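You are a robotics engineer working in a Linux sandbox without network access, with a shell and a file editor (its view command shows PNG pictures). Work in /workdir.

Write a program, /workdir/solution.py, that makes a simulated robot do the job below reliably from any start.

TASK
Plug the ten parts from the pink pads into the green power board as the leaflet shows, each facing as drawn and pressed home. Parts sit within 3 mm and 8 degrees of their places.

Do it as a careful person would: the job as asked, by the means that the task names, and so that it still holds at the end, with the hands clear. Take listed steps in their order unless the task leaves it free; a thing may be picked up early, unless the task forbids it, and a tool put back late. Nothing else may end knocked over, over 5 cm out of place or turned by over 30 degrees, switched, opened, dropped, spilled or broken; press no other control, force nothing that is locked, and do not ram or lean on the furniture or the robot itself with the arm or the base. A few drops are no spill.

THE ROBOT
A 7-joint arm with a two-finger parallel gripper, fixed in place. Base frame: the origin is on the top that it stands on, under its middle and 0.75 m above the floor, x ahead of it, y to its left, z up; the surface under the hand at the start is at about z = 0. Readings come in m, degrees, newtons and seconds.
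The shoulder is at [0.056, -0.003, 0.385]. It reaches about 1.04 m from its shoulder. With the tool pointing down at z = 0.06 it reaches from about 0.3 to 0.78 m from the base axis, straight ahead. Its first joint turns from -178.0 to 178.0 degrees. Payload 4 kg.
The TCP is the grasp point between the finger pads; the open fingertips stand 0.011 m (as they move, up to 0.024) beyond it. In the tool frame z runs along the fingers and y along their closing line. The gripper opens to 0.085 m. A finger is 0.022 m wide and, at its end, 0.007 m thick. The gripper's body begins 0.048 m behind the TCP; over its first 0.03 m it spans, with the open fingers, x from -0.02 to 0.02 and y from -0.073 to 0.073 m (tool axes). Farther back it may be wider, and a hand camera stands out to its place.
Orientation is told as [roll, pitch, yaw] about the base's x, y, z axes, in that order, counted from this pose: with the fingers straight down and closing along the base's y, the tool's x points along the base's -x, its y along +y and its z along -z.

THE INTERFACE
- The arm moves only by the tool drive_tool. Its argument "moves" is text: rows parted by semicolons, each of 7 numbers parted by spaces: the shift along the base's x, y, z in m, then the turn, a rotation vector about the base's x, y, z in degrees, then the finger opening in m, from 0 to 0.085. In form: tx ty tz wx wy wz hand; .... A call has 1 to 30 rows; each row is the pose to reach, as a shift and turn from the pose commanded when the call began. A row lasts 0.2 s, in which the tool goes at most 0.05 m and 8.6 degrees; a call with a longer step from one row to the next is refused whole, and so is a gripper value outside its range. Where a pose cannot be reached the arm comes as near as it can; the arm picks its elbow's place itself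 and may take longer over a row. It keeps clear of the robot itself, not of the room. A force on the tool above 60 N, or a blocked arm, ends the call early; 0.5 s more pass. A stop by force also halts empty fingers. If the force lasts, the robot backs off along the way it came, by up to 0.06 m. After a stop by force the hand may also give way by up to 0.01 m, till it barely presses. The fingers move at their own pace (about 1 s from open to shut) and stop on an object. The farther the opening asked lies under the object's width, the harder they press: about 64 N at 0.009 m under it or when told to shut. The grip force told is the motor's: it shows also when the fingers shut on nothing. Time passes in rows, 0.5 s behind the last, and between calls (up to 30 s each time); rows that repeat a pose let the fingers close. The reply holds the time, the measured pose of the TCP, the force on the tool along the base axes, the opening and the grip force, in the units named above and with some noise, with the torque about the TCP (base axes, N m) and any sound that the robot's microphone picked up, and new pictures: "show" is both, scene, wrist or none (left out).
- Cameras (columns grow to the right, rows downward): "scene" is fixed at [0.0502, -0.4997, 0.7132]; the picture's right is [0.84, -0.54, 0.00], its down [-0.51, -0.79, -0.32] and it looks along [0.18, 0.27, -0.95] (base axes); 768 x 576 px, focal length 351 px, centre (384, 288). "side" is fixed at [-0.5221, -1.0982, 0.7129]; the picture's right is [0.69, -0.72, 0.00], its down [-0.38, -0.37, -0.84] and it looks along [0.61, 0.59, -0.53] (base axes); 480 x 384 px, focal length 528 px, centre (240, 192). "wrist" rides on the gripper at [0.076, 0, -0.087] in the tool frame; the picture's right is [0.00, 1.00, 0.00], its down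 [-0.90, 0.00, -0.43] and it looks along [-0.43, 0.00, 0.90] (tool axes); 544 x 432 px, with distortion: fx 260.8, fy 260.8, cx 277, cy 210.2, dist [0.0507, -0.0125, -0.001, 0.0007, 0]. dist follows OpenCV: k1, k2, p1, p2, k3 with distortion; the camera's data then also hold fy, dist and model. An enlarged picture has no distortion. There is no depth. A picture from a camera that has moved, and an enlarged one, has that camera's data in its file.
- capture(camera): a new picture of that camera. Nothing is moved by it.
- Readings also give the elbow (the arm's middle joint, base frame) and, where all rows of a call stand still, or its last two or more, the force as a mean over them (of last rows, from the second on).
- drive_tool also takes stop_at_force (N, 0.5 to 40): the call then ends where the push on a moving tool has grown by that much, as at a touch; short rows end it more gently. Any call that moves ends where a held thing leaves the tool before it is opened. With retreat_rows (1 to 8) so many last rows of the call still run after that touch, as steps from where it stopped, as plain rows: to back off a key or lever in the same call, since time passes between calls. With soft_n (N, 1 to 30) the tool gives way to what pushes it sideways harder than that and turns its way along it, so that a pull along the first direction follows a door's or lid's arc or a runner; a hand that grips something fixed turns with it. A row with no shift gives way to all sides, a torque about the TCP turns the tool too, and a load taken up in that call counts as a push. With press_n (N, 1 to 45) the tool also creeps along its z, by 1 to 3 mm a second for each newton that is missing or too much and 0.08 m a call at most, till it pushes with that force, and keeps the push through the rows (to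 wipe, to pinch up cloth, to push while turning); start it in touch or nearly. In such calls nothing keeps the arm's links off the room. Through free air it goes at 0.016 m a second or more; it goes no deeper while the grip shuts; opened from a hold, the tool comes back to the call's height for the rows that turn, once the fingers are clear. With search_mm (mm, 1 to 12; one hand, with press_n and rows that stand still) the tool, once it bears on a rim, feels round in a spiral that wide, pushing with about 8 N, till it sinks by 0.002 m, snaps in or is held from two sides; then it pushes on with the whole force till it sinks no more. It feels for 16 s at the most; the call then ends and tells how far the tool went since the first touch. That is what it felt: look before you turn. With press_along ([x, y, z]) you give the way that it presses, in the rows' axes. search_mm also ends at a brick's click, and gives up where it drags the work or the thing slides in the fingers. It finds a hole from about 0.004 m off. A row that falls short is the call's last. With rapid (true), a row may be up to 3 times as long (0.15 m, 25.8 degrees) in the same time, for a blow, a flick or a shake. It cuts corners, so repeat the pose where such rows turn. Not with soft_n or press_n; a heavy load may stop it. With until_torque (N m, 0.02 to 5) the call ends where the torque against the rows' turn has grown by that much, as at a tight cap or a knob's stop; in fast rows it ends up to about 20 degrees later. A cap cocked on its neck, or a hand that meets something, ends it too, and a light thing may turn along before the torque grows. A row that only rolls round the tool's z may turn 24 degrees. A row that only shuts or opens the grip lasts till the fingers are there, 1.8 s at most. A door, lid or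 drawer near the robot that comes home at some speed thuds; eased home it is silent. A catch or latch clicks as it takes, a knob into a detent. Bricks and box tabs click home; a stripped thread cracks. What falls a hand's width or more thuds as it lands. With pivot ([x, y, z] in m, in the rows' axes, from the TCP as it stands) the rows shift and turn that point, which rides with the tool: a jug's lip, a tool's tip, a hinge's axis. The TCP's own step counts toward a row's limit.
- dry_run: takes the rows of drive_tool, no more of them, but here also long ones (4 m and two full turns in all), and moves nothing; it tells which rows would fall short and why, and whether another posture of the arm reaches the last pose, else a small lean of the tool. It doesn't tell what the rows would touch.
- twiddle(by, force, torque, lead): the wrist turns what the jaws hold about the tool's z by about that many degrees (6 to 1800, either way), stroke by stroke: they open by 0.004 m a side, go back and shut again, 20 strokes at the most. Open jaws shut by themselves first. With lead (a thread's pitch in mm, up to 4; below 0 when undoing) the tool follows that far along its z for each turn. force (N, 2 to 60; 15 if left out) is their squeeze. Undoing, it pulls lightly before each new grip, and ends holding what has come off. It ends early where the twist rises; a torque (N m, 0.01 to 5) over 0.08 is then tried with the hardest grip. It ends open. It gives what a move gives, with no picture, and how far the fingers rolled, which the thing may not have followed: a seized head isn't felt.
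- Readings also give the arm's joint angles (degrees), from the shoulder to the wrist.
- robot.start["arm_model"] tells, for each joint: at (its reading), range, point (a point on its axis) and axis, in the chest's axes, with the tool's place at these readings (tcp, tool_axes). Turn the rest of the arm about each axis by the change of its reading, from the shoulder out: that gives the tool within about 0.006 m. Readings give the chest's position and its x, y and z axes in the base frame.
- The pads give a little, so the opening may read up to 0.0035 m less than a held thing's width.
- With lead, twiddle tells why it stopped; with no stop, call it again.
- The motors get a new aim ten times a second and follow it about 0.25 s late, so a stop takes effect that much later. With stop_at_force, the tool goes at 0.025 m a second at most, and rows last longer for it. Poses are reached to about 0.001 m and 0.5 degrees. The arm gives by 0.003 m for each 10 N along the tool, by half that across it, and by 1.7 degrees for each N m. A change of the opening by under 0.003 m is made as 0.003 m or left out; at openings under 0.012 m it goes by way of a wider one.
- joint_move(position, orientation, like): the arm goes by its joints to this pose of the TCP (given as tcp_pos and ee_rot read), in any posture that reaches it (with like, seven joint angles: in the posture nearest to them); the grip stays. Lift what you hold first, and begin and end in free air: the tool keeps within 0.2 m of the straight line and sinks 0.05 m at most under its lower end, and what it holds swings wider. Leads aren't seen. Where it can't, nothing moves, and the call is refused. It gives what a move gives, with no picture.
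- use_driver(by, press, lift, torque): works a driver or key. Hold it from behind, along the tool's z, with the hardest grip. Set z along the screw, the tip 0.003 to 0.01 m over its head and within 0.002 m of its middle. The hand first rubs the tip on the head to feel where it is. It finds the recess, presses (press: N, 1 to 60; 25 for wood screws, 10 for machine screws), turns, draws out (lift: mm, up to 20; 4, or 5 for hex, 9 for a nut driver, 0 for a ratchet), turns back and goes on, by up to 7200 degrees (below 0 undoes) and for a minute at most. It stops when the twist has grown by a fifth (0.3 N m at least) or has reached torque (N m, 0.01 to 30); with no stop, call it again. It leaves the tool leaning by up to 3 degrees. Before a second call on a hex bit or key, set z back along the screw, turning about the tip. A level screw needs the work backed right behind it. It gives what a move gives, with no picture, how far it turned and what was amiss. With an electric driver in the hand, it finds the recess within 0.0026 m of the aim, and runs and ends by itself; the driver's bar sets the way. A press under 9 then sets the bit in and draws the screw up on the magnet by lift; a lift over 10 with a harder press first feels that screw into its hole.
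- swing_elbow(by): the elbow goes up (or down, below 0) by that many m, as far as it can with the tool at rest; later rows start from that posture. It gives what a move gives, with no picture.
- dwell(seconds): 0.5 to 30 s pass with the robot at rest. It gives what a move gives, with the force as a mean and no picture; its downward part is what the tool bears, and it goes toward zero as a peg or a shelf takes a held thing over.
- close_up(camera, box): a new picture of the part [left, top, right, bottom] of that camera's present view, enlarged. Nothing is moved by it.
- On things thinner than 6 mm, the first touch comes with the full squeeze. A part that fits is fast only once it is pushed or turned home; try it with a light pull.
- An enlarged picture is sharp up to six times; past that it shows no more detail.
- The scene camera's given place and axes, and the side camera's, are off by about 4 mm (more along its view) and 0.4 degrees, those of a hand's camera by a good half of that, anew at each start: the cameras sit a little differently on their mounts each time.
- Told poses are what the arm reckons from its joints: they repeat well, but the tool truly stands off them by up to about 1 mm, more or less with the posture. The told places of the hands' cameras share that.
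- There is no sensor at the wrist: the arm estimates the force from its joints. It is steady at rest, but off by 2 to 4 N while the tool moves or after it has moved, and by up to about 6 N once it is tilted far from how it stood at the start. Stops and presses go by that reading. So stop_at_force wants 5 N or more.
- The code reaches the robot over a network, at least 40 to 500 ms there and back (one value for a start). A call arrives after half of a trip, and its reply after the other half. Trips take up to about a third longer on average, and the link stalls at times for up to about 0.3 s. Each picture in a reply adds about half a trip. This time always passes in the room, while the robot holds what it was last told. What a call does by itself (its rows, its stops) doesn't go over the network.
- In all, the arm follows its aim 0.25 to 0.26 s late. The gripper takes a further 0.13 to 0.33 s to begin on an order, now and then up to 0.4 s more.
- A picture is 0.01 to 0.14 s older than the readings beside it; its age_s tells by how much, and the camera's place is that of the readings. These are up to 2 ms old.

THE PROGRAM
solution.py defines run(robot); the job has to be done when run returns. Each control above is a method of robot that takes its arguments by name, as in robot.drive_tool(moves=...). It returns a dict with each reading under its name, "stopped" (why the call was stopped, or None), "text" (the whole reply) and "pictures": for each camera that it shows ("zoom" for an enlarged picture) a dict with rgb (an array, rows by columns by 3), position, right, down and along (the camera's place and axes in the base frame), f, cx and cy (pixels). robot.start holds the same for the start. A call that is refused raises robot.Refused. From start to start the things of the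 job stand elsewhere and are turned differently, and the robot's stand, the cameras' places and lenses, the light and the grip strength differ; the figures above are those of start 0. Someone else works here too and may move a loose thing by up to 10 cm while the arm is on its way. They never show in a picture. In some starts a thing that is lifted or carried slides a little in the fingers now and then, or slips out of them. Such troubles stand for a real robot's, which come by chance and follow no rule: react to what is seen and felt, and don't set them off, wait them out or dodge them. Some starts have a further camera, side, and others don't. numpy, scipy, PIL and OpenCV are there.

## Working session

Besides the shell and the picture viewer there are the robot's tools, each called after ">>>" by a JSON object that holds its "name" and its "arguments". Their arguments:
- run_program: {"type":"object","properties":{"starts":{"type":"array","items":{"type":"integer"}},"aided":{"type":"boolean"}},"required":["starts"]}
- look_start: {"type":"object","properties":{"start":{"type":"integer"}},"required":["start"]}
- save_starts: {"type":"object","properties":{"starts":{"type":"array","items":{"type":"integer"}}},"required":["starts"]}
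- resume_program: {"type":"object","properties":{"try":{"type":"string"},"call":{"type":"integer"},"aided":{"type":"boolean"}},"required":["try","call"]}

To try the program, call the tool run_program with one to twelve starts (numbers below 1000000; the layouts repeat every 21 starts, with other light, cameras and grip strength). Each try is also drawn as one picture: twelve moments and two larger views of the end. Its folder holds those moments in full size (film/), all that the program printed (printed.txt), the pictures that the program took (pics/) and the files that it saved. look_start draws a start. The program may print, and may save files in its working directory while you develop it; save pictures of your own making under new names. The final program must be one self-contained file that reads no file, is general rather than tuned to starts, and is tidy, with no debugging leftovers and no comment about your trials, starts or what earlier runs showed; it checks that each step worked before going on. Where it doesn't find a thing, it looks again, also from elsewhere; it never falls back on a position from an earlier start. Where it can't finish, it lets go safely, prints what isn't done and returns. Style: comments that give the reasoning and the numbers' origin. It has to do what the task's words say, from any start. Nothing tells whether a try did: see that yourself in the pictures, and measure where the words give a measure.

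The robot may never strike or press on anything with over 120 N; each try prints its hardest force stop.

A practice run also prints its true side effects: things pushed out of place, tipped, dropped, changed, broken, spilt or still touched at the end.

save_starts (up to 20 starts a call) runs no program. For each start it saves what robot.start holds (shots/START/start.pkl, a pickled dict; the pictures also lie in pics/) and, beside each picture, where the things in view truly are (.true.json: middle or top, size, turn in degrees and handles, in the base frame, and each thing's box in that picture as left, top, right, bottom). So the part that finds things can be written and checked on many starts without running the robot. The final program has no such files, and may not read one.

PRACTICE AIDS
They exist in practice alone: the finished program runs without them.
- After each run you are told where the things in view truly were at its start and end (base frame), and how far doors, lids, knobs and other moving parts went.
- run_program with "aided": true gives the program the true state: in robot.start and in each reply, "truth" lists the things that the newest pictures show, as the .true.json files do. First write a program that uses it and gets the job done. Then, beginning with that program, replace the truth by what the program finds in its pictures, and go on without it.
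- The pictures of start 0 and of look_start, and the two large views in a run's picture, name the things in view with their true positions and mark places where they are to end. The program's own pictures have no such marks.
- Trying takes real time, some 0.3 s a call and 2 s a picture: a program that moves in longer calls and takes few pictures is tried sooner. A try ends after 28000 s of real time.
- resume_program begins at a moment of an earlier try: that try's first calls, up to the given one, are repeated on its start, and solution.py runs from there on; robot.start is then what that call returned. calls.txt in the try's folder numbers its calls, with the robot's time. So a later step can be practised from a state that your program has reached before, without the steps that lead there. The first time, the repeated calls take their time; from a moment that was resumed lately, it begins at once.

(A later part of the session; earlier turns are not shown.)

```bash
cd /workdir && cat src/h_bench.py src/i_plan.py
```

```text
# ----------------------------------------------------------------------------
# What is where on the bench
# ----------------------------------------------------------------------------

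BENCH = solids(((-2000, 2000), (-2000, 2000), (-50, 0)))
PLATFORM = solids(((-92, 115), (-140, 300), (0, 103)))  # that the arm stands on
STAND = (420, 185, 270)  # the space that the leaflet and its stand take
# The board with the space under its PCB, and its two capacitors.
BOARD_SOLIDS = np.concatenate([BOARD.solids, solids(
    (span(0, 200), span(0, 124), (-PCB_TOP, 0)), (span(-90, 8), span(0, 8), (0, 9)), (span(-30, 8), span(1, 8), (0, 9)))])
# Tools lie beside the row of pads and board, the taller the farther out: (distance, height).
CLUTTER = solids(*[((-1500, 1500), (side * out, side * 1500), (0, height)) for side in (1, -1)
                   for out, height in ((115, 32), (230, 95), (330, 200), (500, 1000))])
LEVEL = trust((100, 100, 0.5), (0.15, 0.15, 100))  # for things that stand flat on the bench


class Part:
    """One of the ten parts: its pose, if known, and whether it is home in its socket."""

    def __init__(self, socket):
        self.socket, self.kind, self.name = socket, socket.kind, f"{socket.kind.name} ({socket.label})"
        self.T, self.home, self.snapped = None, False, False
        self.last = None  # where it was last seen or felt
        self.mistaken = []  # places where something only looked like it from afar


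class Bench:
    def __init__(self, arm):
        self.arm, self.parts = arm, [Part(socket) for socket in SOCKETS]
        self.board, self.pads, self.row, self.balance = None, [], None, np.ones(3)
        # Until the leaflet is found, the hand stays above its height everywhere.
        self.clutter, self.stand = solids(), solids(((-2000, 2000), (-2000, 2000), (0, STAND[2])))
        self.calibrated = False
        self.doubt = False  # whether things may have been disturbed since the last survey

    def placed_parts(self, but):
        poses = ((p, self.board @ p.socket.home if p.home else p.T) for p in self.parts if p is not but)
        return [(part.kind, T) for part, T in poses if T is not None]

    def plugged(self, board):
        return [(part.kind.shape, board @ part.socket.home) for part in self.parts if part.home]

    def shapes(self, but=None):
        return ([(pad.shape, T) for pad, T in self.pads] + [(BOARD, self.board)] * (self.board is not None)
                + [(kind.shape, T) for kind, T in self.placed_parts(but)])

    def things(self, but=None):
        """The solids of all that has been measured. What the fingers need not come near is grown by 1.5 mm."""
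        shunned = np.concatenate([PLATFORM, self.stand] + [placed(T, kind.solids) for kind, T in self.placed_parts(but)])
        shunned[:, 4] += 1.5
        board = [] if self.board is None else [placed(self.board, BOARD_SOLIDS)]
        return np.concatenate([BENCH, shunned, *board] + [placed(T, pad.shape.solids) for pad, T in self.pads])

    def obstacles(self, but=None):
        return np.concatenate([self.things(but), self.clutter])

    def views(self, target, distance, width, count, but=None, load=solids(), views=()):
        """Add to the views, each from another side, until there are so many."""
        views = list(views)
        while len(views) < count:
            self.arm.face(target, distance, self.obstacles(), [v.T[:3, 3] for v in views], self.things(but), load)
            views.append(self.arm.look(target, width))
        return views

    def overviews(self, places, load=solids()):
        """Wide views from high above these places along the row, as far as the arm gets there."""
        views = []
        for along in places:
            try:
                views += self.views(carry(self.row, (along, 0, 0)), 500, 1000, 1, load=load)
            except Slipped:
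                raise
            except Mishap:
                continue
        return views

    def survey(self):
        """Find the leaflet, the board, the pads and the parts on and around them."""
        if self.row is None:
            self.find_row()
        # Looking down on both ends and on the middle of the row shows the leaflet wherever it is in the way.
        views = self.overviews((-300, -80, 80, 300))
        grid = level_grid(self.row[:3, 3], 800, 4, 3)
        pink, grey = hues(views, grid)
        pads = [T for T, score in rectangles(pink, grid, (152, 152), 2) if score > 0.4]
        grey[beyond(grid - PLATFORM[0, 3], 2 * PLATFORM[0, 4, :2] + 60) < 0] = 0
        # The stand scores about 0.6, patches of floor and the board up to 0.4. Once it is known, it is only followed.
        known = bool(self.pads)
        stands = [T for T, score in rectangles(grey, grid, STAND[:2], 3) if score > 0.4 + 0.1 * known
                  and min((np.linalg.norm(T[:2, 3] - pad[:2, 3]) for pad in pads), default=0) < 480]
        if len(pads) < 2 or not (stands or known):
            raise Mishap("the pads and the leaflet are not all in sight")
        if stands:
            self.stand = placed(stands[0], solids((span(0, STAND[0] + 8), span(0, STAND[1] + 30), (0, STAND[2]))))
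        self.find_board(views)
        views = [self.views(T[:3, 3] + 10 * EZ, 300, 320, 2) for T in pads]
        before = [(part, part.T) for part in self.parts if not self.on_board(part)]
        self.pads = []
        for part, _ in before:
            part.T = None
        self.pads = [self.measure_pad(*found) for found in zip(pads, views)]
        self.spot(sum(views, []))
        for part, T in before:  # what lies farther off than these views show gets its close look later
            part.T = T if part.T is None else part.T
        self.doubt = False

    def on_board(self, part):
        return part.T is not None and beyond(carry(inv(self.board), part.T[:3, 3]), BOARD.size[:2]) < 0

    def move_board(self, T):
        """What lies on the board moves with it."""
        for part in self.parts:
            if self.on_board(part):
                part.T = T @ inv(self.board) @ part.T
        self.board = T

    def find_row(self):
        """Find the two pads roughly: with the cameras as they stand, then from other places."""
        robot, grid = self.arm.robot, level_grid((0, 0), 900, 6, PAD_TOP)
        views = [View(picture) for picture in robot.start["pictures"].values()]
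        start = heading(self.arm.T[:3, 3])
        for swing in (0, 35, -35, 70, -70, 105, -105, 140, -140):
            (a, _), (b, score) = rectangles(hues(views, grid)[0], grid, (155, 155), 2)
            if score > 0.5:
                self.row = pose(turn(EZ, heading(b[:3, 3] - a[:3, 3])), (a[:3, 3] + b[:3, 3]) / 2)
                self.clutter = placed(self.row, CLUTTER)
                return
            views += self.views(turn(EZ, start + swing) @ (450 * EX), 480, 1000, 1)
            views.append(View(robot.capture(camera="scene")["pictures"]["scene"]))
        raise Mishap("the pads are not in sight")

    def find_board(self, overviews, load=solids()):
        grid = level_grid(self.row[:3, 3], 360, 3, PCB_TOP - 4)
        candidates = rectangles(hues(overviews, grid)[1], grid, (212, 134), 4)
        for rough, _ in sorted(candidates, key=lambda c: np.linalg.norm(c[0][:3, 3] - self.row[:3, 3]) / 1000 - c[1]):
            rough = shift(PCB_TOP * EZ) @ rough
            views = self.views(rough[:3, 3], 270, 290, 2, load=load)
            starts = [rough @ pose(turn(EZ, half + yaw), (0, aside, 0))
                      for half in (0, 180) for yaw, aside in ((0, 0), (3, 0), (-3, 0), (0, 6), (0, -6))]
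            T, share = max((fit(BOARD, T, views[:1], (8, 5, 3, 1.5), (T, LEVEL / 25), self.plugged(T)) for T in starts),
                           key=lambda found: found[1])
            if share > 0.4:
                self.move_board(T)
                return self.measure_board(views)
        raise Mishap("the board is not in sight")

    def measure_board(self, views):
        """Fit the board; the first time also find how the camera sits, since all views must agree on it."""
        arm = self.arm
        if not self.calibrated:
            views = self.views(self.board[:3, 3], 260, 270, 5, views=views)
        seen = [inv(view.T) @ fit(BOARD, self.board, [view], (6, 4, 2.5, 1.2, 0.6), others=self.plugged(self.board))[0]
                for view in views]
        level = levelled(self.board, PCB_TOP)
        # A mount is off by about 2.5 mm and 0.25 degrees; one view is good to 0.3 mm and 0.17 degrees.
        loose = np.repeat([2.5, 0.004], 3) * (0.01 if self.calibrated else 1)

        def unknowns(x):
            return nudged(np.eye(4), x[:6]), nudged(level, np.r_[x[6:8], 0, 0, 0, x[8]])

        def errors(x):
            mount, board = unknowns(x)
            return np.concatenate([x[:6] / loose] + [difference(view.T @ mount @ T, board) / np.repeat([0.3, 0.003], 3)
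                                                     for view, T in zip(views, seen)])

        mount, self.board = unknowns(least_squares(errors, np.zeros(9), loss="soft_l1", f_scale=2).x)
        arm.camera, self.calibrated = arm.camera @ mount, True

    def measure_pad(self, rough, views):
        inner = carry(rough, level_grid((0, 0), 55, 3, PAD_TOP))
        self.balance = PINK / np.median([sample(view.rgb, view.project(inner)) for view in views], axis=(0, 1, 2))
        evidence = [Evidence(view, self.balance, rough[:3, 3], 0, self.shapes()) for view in views]
        options = []
        for pad, yaw in itertools.product(PADS, (0, 90, 180, 270)):
            T = rough @ pose(turn(EZ, yaw))
            T, share = fit(pad.shape, T, views, (10, 6, 3, 1.5), (T, LEVEL))
            # Empty seats tell by their edges which pad it is and how it lies, the others by the parts on them.
            ratings = [sum(e.rate(kind.shape, T @ seat) for e in evidence) for kind, seat in pad.seats]
            options.append((share + 0.15 * sum(max(right / (area + 20), 0) for right, area in ratings), pad, T))
        _, pad, T = max(options, key=lambda option: option[0])
        return pad, levelled(T, 0)

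    def follow_pads(self, place):
        """Keep up with a pad near this place that has been nudged by some millimetres."""
        for index, (pad, T) in enumerate(self.pads):
            if np.linalg.norm(T[:2, 3] - place[:2]) < 130:
                others = [(kind.shape, where) for kind, where in self.placed_parts(None)]
                now, share = fit(pad.shape, T, [self.arm.look(place, 220)], (8, 4, 2, 1), (T, LEVEL * 10), others)
                if share > 0.4 and np.linalg.norm(carry(now @ inv(T), place) - place) > 1.5:
                    self.pads[index] = pad, levelled(now, 0)

    def seated(self, kind, near, within):
        """Starts for a fit: the part standing either way round in each of its seats near a point."""
        seats = [T @ seat for pad, T in self.pads for other, seat in pad.seats if other is kind]
        poses = [T @ pose(turn(EZ, yaw)) for T in seats for yaw in (0, 180) if np.linalg.norm(T[:2, 3] - near[:2]) < within]
        return [(T, (T, trust(0.8, 2))) for T in poses]

    def spot(self, views):
        """Look for all missing parts in wide views: in their seats, and wherever their colours gather."""
        middles = [view.on_level(view.size / 2, 13) for view in views]
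        grid = level_grid(np.mean(middles, axis=0), 200 + np.ptp(middles, axis=0).max() / 2, 2, 13)
        evidence = [Evidence(view, self.balance, middle, 0, self.shapes()) for view, middle in zip(views, middles)]
        for part in self.parts:
            if part.home or part.T is not None:
                continue
            kind, others = part.kind, self.shapes()
            heat = sum(e.heat(kind, grid) for e in evidence)
            places = [grid[cell] for cell in peaks(heat, kind.radius * 0.6, 5) if heat[cell] > 0.2 * heat.max()]
            trials = [(T[:3, 3], [(T, prior)]) for T, prior in self.seated(kind, grid[0, 0], np.inf)]
            candidates = []
            for place, starts in trials + [(place, None) for place in places]:
                near = [e for e in evidence if e.view.inside(e.view.project(place))]
                if not near or any(np.linalg.norm(place[:2] - other[:2]) < 20 for other in part.mistaken):
                    continue
                starts = starts or [(T, None) for T in guesses(kind, near, shift(place - kind.shape.middle), anyhow(7), 4)]
                found = likeliest(kind, near, starts, others, 2)
                # This is a lenient test; the close look that follows is the strict one.
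                if found.share > (0.2 if found.right > 40 else 0.45) and found.match > -0.1 and self.rests(kind, found.T):
                    candidates.append((0.5 * min(found.match, 0.6) + found.share, found.T))
                    if candidates[-1][0] > 0.9:
                        break
            if candidates:
                part.T = max(candidates, key=lambda candidate: candidate[0])[1]
                for e in evidence:
                    e.leave_out(kind.shape, part.T)

    def rests(self, kind, T):
        """Whether a part in this pose neither floats nor sinks into anything but a seat or a socket."""
        body = placed(T, kind.solids)
        things = self.things()
        return clearance(body, things)[0] < 3 and clearance(body[:-1], things)[0] > -4

    def inspect(self, part):
        """Measure a part from close by; tells whether it still is where it was last seen."""
        kind, rough, views = part.kind, part.T, []
        part.last, others = carry(rough, kind.shape.middle), self.shapes(part)
        for count in (2, 4):  # more views where glare or a neighbour leaves the first ones in doubt
            views = self.views(part.last, 190, 3 * kind.radius, count, but=part, views=views)
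            evidence = [Evidence(view, self.balance, part.last, kind.radius + 3, others) for view in views]
            starts = [(T, None) for T in [rough, *guesses(kind, evidence, rough, anyhow(4))]]
            found = likeliest(kind, evidence, starts + self.seated(kind, part.last, 12), others, 24)
            if not 0.35 < found.share < 0.65 and (found.share < 0.5 or found.match > 0.1):
                break
        part.T = found.T if found.share > 0.5 and found.share + found.match > 0.65 else None
        return part.T is not None

    def locate(self, part):
        """Make sure of a part's pose: where it was, else on the pads, where it was last, and all over the work place."""
        def found(views=()):
            for _ in range(3):
                if part.T is None and views:
                    self.spot(views)
                if part.T is None:
                    return False
                if self.inspect(part):
                    self.follow_pads(part.last)
                    return True
                part.mistaken.append(part.last)
            return False

        if not self.doubt and found():
            return
        lookouts = [] if part.last is None else [part.last * [1, 1, 0]]
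        lookouts += [carry(self.row, (along, aside, 0)) for aside in (0, 130, -130) for along in (0, 210, -210)]
        part.mistaken = []
        self.survey()
        if found():
            return
        for target in lookouts:
            try:
                if found(self.views(target + 10 * EZ, 300, 340, 2)):
                    return
            except Mishap:
                continue
        part.mistaken = []
        raise Lost(f"the {part.name} is nowhere in sight")

    def off_home(self, part, T):
        """For a pose of a part: where its pins' tips are from their home, its lean, and its turn from its facing."""
        S, tips = inv(self.board @ part.socket.home) @ T, -part.kind.plug_length * EZ
        return carry(S, tips) - tips, slant(S[:3, 2]), min(abs(heading((S @ R)[:3, 0])) for R in part.kind.turns)

    def shows_home(self, part, views):
        """Whether the views show the part within 2 mm and 5 degrees of its place; the task allows 3 and 8."""
        home = self.board @ part.socket.home
        T, share = fit(part.kind.shape, home, views, (2, 1.2, 0.6), (home, trust(0.3, 1.5)), self.shapes(part))
        return share > 0.4 and np.linalg.norm((T - home)[:3, 3]) < 2 and angle(inv(home) @ T) < 5
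# ----------------------------------------------------------------------------
# Choosing a grasp that suits both the place where a part is and the place where it goes
# ----------------------------------------------------------------------------

HOVER = 35.0  # the tool stops this far over a grasp, and looks, before it goes down
MARGIN = 0.7  # the least gap beside the fingers: about what the tool misses its place by
STEEPEST = 63.0  # degrees that the tool may lean before the gripper's body meets the bench


class Grasp:
    """The tool's pose G in the part's axes; bite is how deep the gripped faces lie inside the pads' outline."""

    def __init__(self, G, width, bite):
        self.G, self.width, self.bite, self.opening = G, width, bite, width + 8
        self.closing = max(width - 9, 0)  # the full squeeze
        self.solids = np.concatenate([hand(width)[:6], hand(self.opening)])


def way_out(tool):
    """The steepest way up that keeps the open fingers on both sides of the part."""
    return unit(EZ - tool[:3, 1] * tool[2, 1])


def finger_places(kind, axis, block, R):
    """For a turn R of the tool about a block: the places for the TCP, with their bites and costs."""
    middle, half, width = block.mean(1), np.ptp(block, axis=1) / 2, np.ptp(block[axis])
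    face = np.array(list(itertools.product(*[np.linspace(-h, h, 9) if k != axis else [0] for k, h in enumerate(half)])))
    x, _, z = (face @ R).T
    aside, depth = (grid.reshape(-1, 1) for grid in np.meshgrid(np.arange(-12, 13, 2), np.arange(z.min() + 2, z.max() + 6, 0.3)))
    inside = np.minimum(11 - np.abs(x - aside), depth - z)  # a pad is 22 mm wide
    bite, touched = inside.max(1), np.clip(inside, 0, 1)
    # A push that passes beside the touched patch turns the part in the fingers.
    beside = (middle + touched @ face / (touched.sum(1, keepdims=True) + 1e-9))[:, :2] * (np.arange(2) != axis)
    cost = 10 / np.clip(bite, 0.1, 6) + (beside ** 2).sum(1) / 16 + 0.6 * (1 - touched.mean(1)) + 0.02 * np.abs(aside[:, 0])
    places = middle + aside * R[:, 0] + (depth - fingertip(width)) * R[:, 2]
    free = clearance(placed(pose(R), hand(width + 2.4)), kind.solids, places) > MARGIN
    return [values[(bite >= 1.8) & free] for values in (places, bite, cost)]


def hover_posture(bench, tool, near=None):
    """A posture over the tool's pose from which the arm can go straight down to it, or None."""
    joints = bench.arm.joints
    for q in (joints.posture(tool, wish) for wish in (near, None)):
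        if q is not None and clearance(joints.bulk(q, solids()), bench.obstacles())[0] >= 10:
            q = joints.follow(q, shift(HOVER * way_out(tool)) @ tool)
            if q is not None:
                return q
    return None


def choose_grasp(bench, part, start, goals, give=0.0):
    """The best (cost, grasp, goal) for taking a part from the pose start to one of the goals, or None.

    give is how much lower than the goal the fingers may get when they push.
    """
    kind, things, families = part.kind, bench.things(part), []
    for (axis, block, cost), side, pitch, goal in itertools.product(kind.holds, (1, -1), range(0, 360, 5), goals):
        y = side * np.eye(3)[axis]
        z = turn(y, pitch) @ (EY if axis == 2 else EZ)
        R = np.array([np.cross(y, z), y, z]).T
        tools = [T @ pose(R, block.mean(1) - 20 * z) for T in (start, goal)]
        leans = np.array([slant(-tool[:3, 2]) for tool in tools])
        if leans.max() < STEEPEST:
            # The pins and the socket are seen best from about 30 degrees aside.
            glance = slant(tools[1][:3, :3] @ (CAMERA[:3, 3] - 24 * EZ))
            cost += (leans ** 2).sum() / 45 ** 2 + ((glance - 30) / 45) ** 2
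            families.append((cost + 0.5 * sum(bench.arm.joints.best(tool)[1] for tool in tools), axis, block, R, goal))
    best = None
    for base, axis, block, R, goal in sorted(families, key=lambda family: family[0]):
        if base + 10 / 6 > (1e3 if best is None else best[0]):
            break
        width = np.ptp(block[axis])
        places, bites, costs = finger_places(kind, axis, block, R)
        sweep = Grasp(None, width, 0).solids
        for T in (start, shift(-give * EZ) @ goal):
            if len(places):
                there, shifts = placed(T @ pose(R), sweep), places @ T[:3, :3].T
                gaps = np.minimum(clearance(there, things, shifts, 3), clearance(there[12:], bench.clutter, shifts, 3))
                costs = costs + 0.12 * (3 - gaps) ** 2
                places, bites, costs = (values[gaps > MARGIN] for values in (places, bites, costs))
        if len(places) and (best is None or base + costs.min() < best[0]):
            grasp = Grasp(pose(R, places[costs.argmin()]), width, bites[costs.argmin()])
            if all(clearance(placed(tool, sweep), things, np.outer(range(3, 36, 4), way_out(tool))).min() > MARGIN
                   and hover_posture(bench, tool) is not None for tool in (start @ grasp.G, goal @ grasp.G)):
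                best = base + costs.min(), grasp, goal
    return best


@functools.cache
def resting_poses(kind):
    """The ways in which a part lies steadily on a level top at the origin, the most upright first."""
    corners, found = kind.shape.corners, []
    for plane in np.unique(ConvexHull(corners).equations.round(5), axis=0):
        down = plane[:3]
        R = turn(np.cross(down, -EZ) + 1e-6 * EX, slant(-down))
        T = pose(R, -(R @ kind.body) * [1, 1, 0] - plane[3] * EZ)
        points = carry(T, corners)
        footing = ConvexHull(points[points[:, 2] < 0.05, :2], qhull_options="QJ")
        if -footing.equations[:, 2].max() > 0.25 * carry(T, kind.body)[2]:  # it takes a tilt of 14 degrees to tip it
            found.append(T)
    return sorted(found, key=lambda T: -T[2, 2])


def free_places(bench, part, rest):
    """Poses, on the pads between their seats, in which a part can be put down."""
    things = bench.things(part)
    for (x, y), (_, pad) in itertools.product(((0, 20), (-46, -52), (46, -52), (0, 50), (0, -12)), bench.pads):
        poses = [pad @ pose(turn(EZ, yaw), (x, y, PAD_TOP)) @ rest for yaw in range(0, 360, 45)]
        yield from (T for T in poses if clearance(placed(shift(4 * EZ) @ T, part.kind.solids), things)[0] > 3.5)


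def plan(bench, part):
    """A grasp for the part and where to take it: to its socket, else to where it is better to grasp."""
    def plugging(T):
        return choose_grasp(bench, part, T, [bench.board @ part.socket.home @ S for S in part.kind.turns], 1.2)

    direct = plugging(part.T)
    if direct is not None:
        return *direct[1:], True
    fallback = None
    for rest in resting_poses(part.kind):
        for place in itertools.islice(free_places(bench, part, rest), 32):
            first = choose_grasp(bench, part, part.T, [place])
            if first is not None:
                fallback = fallback or first
                if plugging(place) is not None:
                    return *first[1:], False
    if fallback is None:
        raise Mishap(f"the fingers find no room at the {part.name}")
    return *fallback[1:], False
```

```bash
cd /workdir && cat src/a_geom.py src/a_space.py src/d_models.py
```

```text
import contextlib
import functools
import itertools

import cv2
import numpy as np
from scipy.ndimage import gaussian_filter
from scipy.optimize import least_squares
from scipy.spatial import ConvexHull
from scipy.spatial.transform import Rotation

# ----------------------------------------------------------------------------
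# Poses: 4 x 4 matrices, in mm
# ----------------------------------------------------------------------------

EX, EY, EZ = np.eye(3)


def pose(R=np.eye(3), p=(0, 0, 0)):
    T = np.eye(4)
    T[:3, :3], T[:3, 3] = R, p
    return T


def shift(p):
    return pose(p=p)


def unit(v):
    return v / np.maximum(np.linalg.norm(v, axis=-1, keepdims=True), 1e-9)


def turn(axis, degrees):
    return Rotation.from_rotvec(unit(np.asarray(axis, float)) * np.radians(degrees)).as_matrix()


def rotvec(R):
    return Rotation.from_matrix(R).as_rotvec()


def angle(R):
    return np.degrees(np.arccos(np.clip((np.trace(R[:3, :3]) - 1) / 2, -1, 1)))


def inv(T):
    return pose(T[:3, :3].T, -T[:3, :3].T @ T[:3, 3])


def carry(T, points):
    return np.asarray(points, float) @ T[:3, :3].T + T[:3, 3]


def nudged(T, step):
    """T shifted by step[:3] and turned about its own origin by step[3:] (radians, outer axes)."""
    return pose(Rotation.from_rotvec(step[3:]).as_matrix() @ T[:3, :3], T[:3, 3] + step[:3])


def difference(T, T0):
    """The step that nudges T0 to T."""
    return np.r_[T[:3, 3] - T0[:3, 3], rotvec(T[:3, :3] @ T0[:3, :3].T)]


def heading(v):
    return np.degrees(np.arctan2(v[1], v[0]))


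def slant(v):
    """Degrees between a direction and straight up."""
    return np.degrees(np.arccos(np.clip(unit(v)[2], -1, 1)))


def levelled(T, z):
    return pose(turn(EZ, heading(T[:3, 0])), (*T[:2, 3], z))


def squared_up(R):
    return Rotation.from_matrix(R).as_matrix()


# ----------------------------------------------------------------------------
# Solids: turned boxes, as arrays of (three axes, middle, half sizes), for clearances
# ----------------------------------------------------------------------------

def solids(*spans):
    spans = np.sort(np.array(spans, float).reshape(-1, 3, 2), axis=2)
    return np.concatenate([np.tile(np.eye(3), (len(spans), 1, 1)), spans.mean(2)[:, None],
                           np.ptp(spans, axis=2)[:, None] / 2], axis=1)


def placed(T, boxes):
    boxes = boxes.copy()
    boxes[:, :4] = boxes[:, :4] @ T[:3, :3].T
    boxes[:, 3] += T[:3, 3]
    return boxes


def clearance(A, B, shifts=np.zeros((1, 3)), enough=12.0):
    """Least gap between the solids A, moved by each shift, and the solids B; below 0 they overlap.

    The gap is the widest along the 15 axes that can part two boxes, and is told up to `enough`.
    """
    middle = shifts.mean(0)
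    apart = A[:, None, 3] + middle - B[None, :, 3]
    outside = np.maximum(np.abs(np.einsum("abk,bik->abi", apart, B[:, :3])) - B[:, 4], 0)
    radius = np.linalg.norm(A[:, 4], axis=1) + np.linalg.norm(shifts - middle, axis=1).max()
    i, j = np.nonzero(np.linalg.norm(outside, axis=2) < radius[:, None] + enough)
    a, b = A[i], B[j]
    crossed = unit(np.cross(a[:, :3, None], b[:, None, :3]).reshape(-1, 9, 3))
    axes = np.concatenate([a[:, :3], b[:, :3], crossed], axis=1)
    depth = sum((np.abs(axes @ c[:, :3].transpose(0, 2, 1)) * c[:, None, 4]).sum(2) for c in (a, b))
    depth[np.linalg.norm(axes, axis=2) < 0.5] = np.inf
    gaps = np.abs(axes @ (a[:, 3] - b[:, 3])[..., None] + axes @ shifts.T) - depth[..., None]
    return gaps.max(1).min(0, initial=enough)


def fingertip(gap):
    """How far the tips stand beyond the TCP: each finger swings on a link 57.5 mm long."""
    return np.sqrt(57.5 ** 2 - (gap / 2 - 5.5) ** 2) - 33.3


def finger_spans(gap):
    tip, y = fingertip(gap), gap / 2
    return [spans for s in (1, -1) for spans in (
        ((-11, 11), (s * y, s * (y + 7.4)), (tip - 38, tip)),
        ((-8, 8), (s * (y + 7), s * (y + 14)), (tip - 44, tip - 6)),
        ((-15, 15), (s * (y + 1), s * (y + 34)), (tip - 56, tip - 43)))]


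def hand(gap):
    """Fingers, links, body, cable box, camera, vision module and wrist, in the tool frame.

    The sizes are read off square-on pictures; all but the fingers have about 4 mm to spare.
    """
    tip, y = fingertip(gap), gap / 2
    return solids(*finger_spans(gap),
                  ((-23, 23), span(0, 2 * min(y + 49, 78)), (tip - 72, tip - 55)),
                  ((-24, 24), span(0, 132 + 0.3 * gap), (-104, tip - 70)),
                  ((-43, 43), (-46, 46), (-150, -99)),
                  ((-58, -28), (-24, 24), (-135, -81)),
                  ((60, 101), (-19, 19), (-130, -80)),
                  ((0, 88), (-54, 54), (-185, -128)),
                  ((-49, 49), (-49, 49), (-358, -150)))


# ----------------------------------------------------------------------------
# The things of the job. All sizes are measured from enlarged pictures.
# ----------------------------------------------------------------------------

PITCH = 2.54  # of the pin headers
PCB_TOP, PAD_TOP, SEAT_TOP = 22.0, 6.0, 17.0  # above the bench


def pin_row(count, y):
    return [box(span(0, count * PITCH), span(y, 2.5), (0, 2.5), "black", 0.1)] + [
        box(span((i - (count - 1) / 2) * PITCH, 0.64), span(y, 0.64), (-6, 0), "gold") for i in range(count)]


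class Kind:
    """A kind of part, in the axes that it has on the board and from the face that meets its socket.

    holds are the blocks that the fingers may close on, each with its axis and a cost. Gripping along
    the length is best: the part cannot tip on its pins, and the camera sees its broad side. crown
    is where a finger presses it home; tells are the colours by which it is first noticed.
    """

    def __init__(self, name, boxes, holds, crown, tells, reversible=False):
        self.name, self.shape, self.crown, self.tells = name, Shape(boxes), np.array(crown, float), tells
        self.holds = [(axis, np.array(block, float), cost) for axis, block, cost in holds]
        self.turns = [np.eye(4), pose(turn(EZ, 180))][:1 + reversible]
        self.plug_length = -self.shape.lo[:, 2].min()
        self.radius = np.linalg.norm(self.shape.size) / 2
        volumes = (self.shape.hi - self.shape.lo).prod(1)
        self.body = volumes @ (self.shape.hi + self.shape.lo) / 2 / volumes.sum()  # about its centre of mass
        # For clearances, all the pins count as one block.
        lo, hi = self.shape.lo[self.shape.solid], self.shape.hi[self.shape.solid]
        pins = hi[:, 2] <= 0
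        self.solids = solids(*np.dstack([lo[~pins], hi[~pins]]), np.c_[lo[pins].min(0), hi[pins].max(0)])


CONTROLLER = Kind("controller", pin_row(15, 7.62) + pin_row(15, -7.62) + [
    box((-22, 22), (-9, 9), (2.5, 4.1), "navy", 0.2),
    box((-23.6, -15.5), (-4.55, 4.55), (4.1, 8.0), "yellow", 0.6),
    box((-13.5, -10.5), (-2, 2), (4.1, 6.1), "white", 0.1),
    box((-8.5, -3.5), (-2.5, 2.5), (4.1, 5.1), "black", 0.1),
    box((-0.5, 16.5), (-6, 6), (4.1, 7.0), "metal", 0.2)],
    holds=[(0, ((-23.7, 22), (-4, 4), (2.5, 4.1)), 0), (1, ((-10, 10), (-9, 9), (0, 4.1)), 3)],
    crown=(1, 0, 7), tells=("navy", "yellow"))

DISPLAY = Kind("display", pin_row(7, 11.5) + pin_row(4, -11.5) + [
    box((-17, 17), (-14, 14), (2.5, 4.1), "white", 0.2),
    box((-15.5, 15.5), (-12, 8), (4.1, 8.0), "black", 0.3),
    box((-9, 9), (9.3, 12.75), (4.1, 5.25), "yellow", 0.2)],
    holds=[(0, ((-17, 17), (-5, 5), (2.5, 4.1)), 0), (1, ((-5, 5), (-14, 14), (2.5, 4.1)), 0.5)],
    crown=(0, 0, 8), tells=("black", "white", "yellow"))

DRIVER = Kind("driver", pin_row(8, 6.35) + pin_row(8, -6.35) + [
    box((-10.2, 10.2), (-7.8, 7.8), (2.5, 4.1), "purple", 0.2),
    box((-9.9, -5.4), (-4.5, 4.5), (4.1, 7.6), "yellow", 0.4)] + [
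    box((-3.5, 7.5), span(2.57 * i, 1.05), (4.1, 14.9), "metal") for i in range(-2, 3)],
    holds=[(1, ((-3.5, 7.5), (-5.7, 5.7), (4.1, 14.9)), 0), (0, ((-3.5, 7.5), (-5.7, 5.7), (4.1, 14.9)), 0.3),
           (0, ((-10.2, 10.2), (-7.8, 7.8), (0, 4.1)), 0.3), (1, ((-8, 8), (-7.8, 7.8), (0, 4.1)), 0.5)],
    crown=(2, 0, 14.9), tells=("purple", "yellow"))

RADIO = Kind("radio", pin_row(6, 0) + [
    box((-10, 10), (0, 1.6), (2.5, 32.7), "teal", 0.2),
    box((-7.55, 7.55), (-3, 0), (6.3, 21.2), "metal", 0.2)],
    holds=[(0, ((-10, 10), (0, 1.6), (8, 28)), 0), (1, ((-7.5, 7.5), (-3, 1.6), (6.3, 21.2)), 2)],
    crown=(0, 0.8, 32.7), tells=("teal",))

RELAY = Kind("relay", [
    box((-10.85, 10.85), (-7.4, 7.4), (0, 24), "black", 0.7),
    box((-10.5, -6.4), (-7.62, 7.62), (13.8, 24.1), "white", 0.1),
    box((-6.4, -5.2), (-5.5, 5.5), (24, 24), "white"),
    box((-5.2, 9.5), (-4, 4), (24, 24), "text")] + [
    box(span(-7, 0.85), span(y, 3.7), (-8.1, 0), "metal") for y in (-3, 3)] + [
    box(span(x, 3.7), span(0, 0.85), (-8.1, 0), "metal") for x in (1, 6)],
    holds=[(1, ((-8, 8), (-7.5, 7.5), (3, 21)), 0), (0, ((-10.85, 10.85), (-5, 5), (3, 21)), 0),
           (2, ((-7, 7), (-2, 2), (-8, 24)), 3)],
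    crown=(0, 0, 24), tells=("black", "white"))


def fuse(colour):
    return Kind(f"{colour} fuse", [
        box((-9.27, 9.27), (-1.9, 1.9), (0, 10), colour, 0.4),
        box((-9.55, 9.55), (-2.6, 2.6), (10, 12.6), colour, 0.4)] + [
        box(span(x, 5.3), span(0, 0.65), (-6.5, 0), "metal") for x in (-4.65, 4.65)],
        holds=[(0, ((-9.55, 9.55), (-2, 2), (3, 12.5)), 0), (1, ((-7, 7), (-2.6, 2.6), (3, 12.5)), 3),
               (2, ((-7, 7), (-0.4, 0.4), (-6.3, 12.5)), 3)],
        crown=(0, 0, 12.5), tells=(colour,), reversible=True)


BLUE_FUSE, RED_FUSE = fuse("blue"), fuse("red")

PLUG = Kind("terminal plug", [
    box((-10.45, 10.45), (-6.45, 6.45), (0, 15), "green", 0.6),
    box((-9.5, 9.5), (-3, 3), (-7, 0), "green", 0.3)] + [
    box(span(x, 3.2), (-6.45, -6.45), span(6, 3.2), "black") for x in (-7.5, -2.5, 2.5, 7.5)] + [
    box((-9, 9), (-1.6, 1.6), (15, 15), "text")],
    holds=[(0, ((-10.4, 10.4), (-5, 5), (2, 14)), 0), (1, ((-8, 8), (-6.5, 6.5), (2, 14)), 0),
           (2, ((-7, 7), (-3, 3), (-7, 15)), 1)],
    crown=(0, 0, 15), tells=("green",))


class Socket:
    """A place on the board, in the board's axes: x to the reader's right, y away, z up from the PCB."""

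    def __init__(self, label, kind, x, y, outline, boxes):
        self.label, self.kind = label, kind
        self.home = shift((x, y, max(hi[2] for _, hi, _, _ in boxes)))
        (w, h), line = np.subtract(outline, (0.2, 0.35)), 0.7
        boxes = boxes + [box(span(0, w + line), span(0, h + line), (0, 0), "white"),
                         box(span(0, w - line), span(0, h - line), (0, 0), "board")]
        self.boxes = [(lo + (x, y, 0), hi + (x, y, 0), *rest) for lo, hi, *rest in boxes]


def headers(*rows):
    return [box(span(0, count * PITCH + 0.9), span(y, 3.25), (0, 8.5), "black", 0.1) for count, y in rows]


RELAY_BASE = [box(span(0, 22.2), span(0, 15.1), (0, 9), "grey", 0.5),
              box(span(-7, 1.5), span(0, 11), (9, 9), "black"), box(span(3.5, 10), span(0, 1.5), (9, 9), "black")]
FUSE_HOLDER = [box(span(0, 20), span(0, 6.2), (0, 9), "black", 0.3)] + [
    box(span(x, 6.9), span(0, 1.85), (9, 9), "yellow") for x in (-4.6, 4.6)]
WELL = [b for s in (1, -1) for b in (box(span(0, 19.5), span(4.05 * s, 1.6), (0, 9), "green", 0.1),
                                     box(span(10.55 * s, 1.6), span(0, 9.7), (0, 9), "green", 0.1))]

# In the leaflet's order. The parts' axes are chosen so that each faces as drawn when they match the
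# board's: yellow and white ends to the left, the display's yellow strip away from the reader, the
# radio's shield and the plug's wire holes towards the reader.
SOCKETS = [Socket("MCU", CONTROLLER, -62, 30, (48, 23), headers((15, 7.62), (15, -7.62))),
           Socket("DISPLAY", DISPLAY, -62, -28, (38, 32), headers((7, 11.5), (4, -11.5))),
           Socket("DRIVE A", DRIVER, -8, 32, (26, 21), headers((8, 6.35), (8, -6.35))),
           Socket("DRIVE B", DRIVER, -8, -28, (26, 21), headers((8, 6.35), (8, -6.35))),
           Socket("RADIO", RADIO, 34, 44, (24, 10), headers((6, 0))),
           Socket("RELAY 1", RELAY, 34, 2, (26, 19), RELAY_BASE),
           Socket("RELAY 2", RELAY, 34, -40, (26, 19), RELAY_BASE),
           Socket("15 A", BLUE_FUSE, 78, 4, (26, 12), FUSE_HOLDER),
           Socket("10 A", RED_FUSE, 78, 42, (26, 12), FUSE_HOLDER),
           Socket("POWER", PLUG, 78, -40, (26, 15), WELL)]

BOARD = Shape([box(span(0, 200), span(0, 124), (-1.6, 0), "board"),
               box(span(0, 215.6), span(0, 137.6), (-PCB_TOP, -14.4), "black", 0.3)]
              + [b for socket in SOCKETS for b in socket.boxes], pitch=2.0)


class Pad:
    """A pink pad. Each seat is a block that holds one part upright: its kind, place and turn."""

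    SEAT_SIZES = {CONTROLLER: (41, 18.5), DISPLAY: (24, 27.1), DRIVER: (22, 16.9), RADIO: (18.2, 4.2),
                  RELAY: (22, 15), BLUE_FUSE: (20, 5.8), RED_FUSE: (20, 5.8), PLUG: (24, 10.9)}

    def __init__(self, *seats):
        self.seats = [(kind, pose(turn(EZ, yaw), (x, y, SEAT_TOP))) for kind, x, y, yaw in seats]
        boxes = [box(span(0, 150), span(0, 160), (0, PAD_TOP), "pink", 0.3)]
        for kind, T in self.seats:
            w, h = np.abs(T[:2, :2]) @ self.SEAT_SIZES[kind]
            boxes.append(box(span(T[0, 3], w), span(T[1, 3], h), (PAD_TOP, SEAT_TOP), "pink", 0.2))
        self.shape = Shape(boxes, pitch=1.5)


PADS = [Pad((CONTROLLER, -32.4, 52.1, 0), (DISPLAY, 42.1, 48.1, 90), (DRIVER, -42, -2, 90),
            (DRIVER, 42.2, -8, 0), (RADIO, 0, -56.5, 0)),
        Pad((RELAY, -42.2, 50.3, 0), (RELAY, 42.2, 50.3, 90), (BLUE_FUSE, -42.1, -3.9, 90),
            (RED_FUSE, 42.1, -3.9, 0), (PLUG, 0, -55.1, 0))]
```

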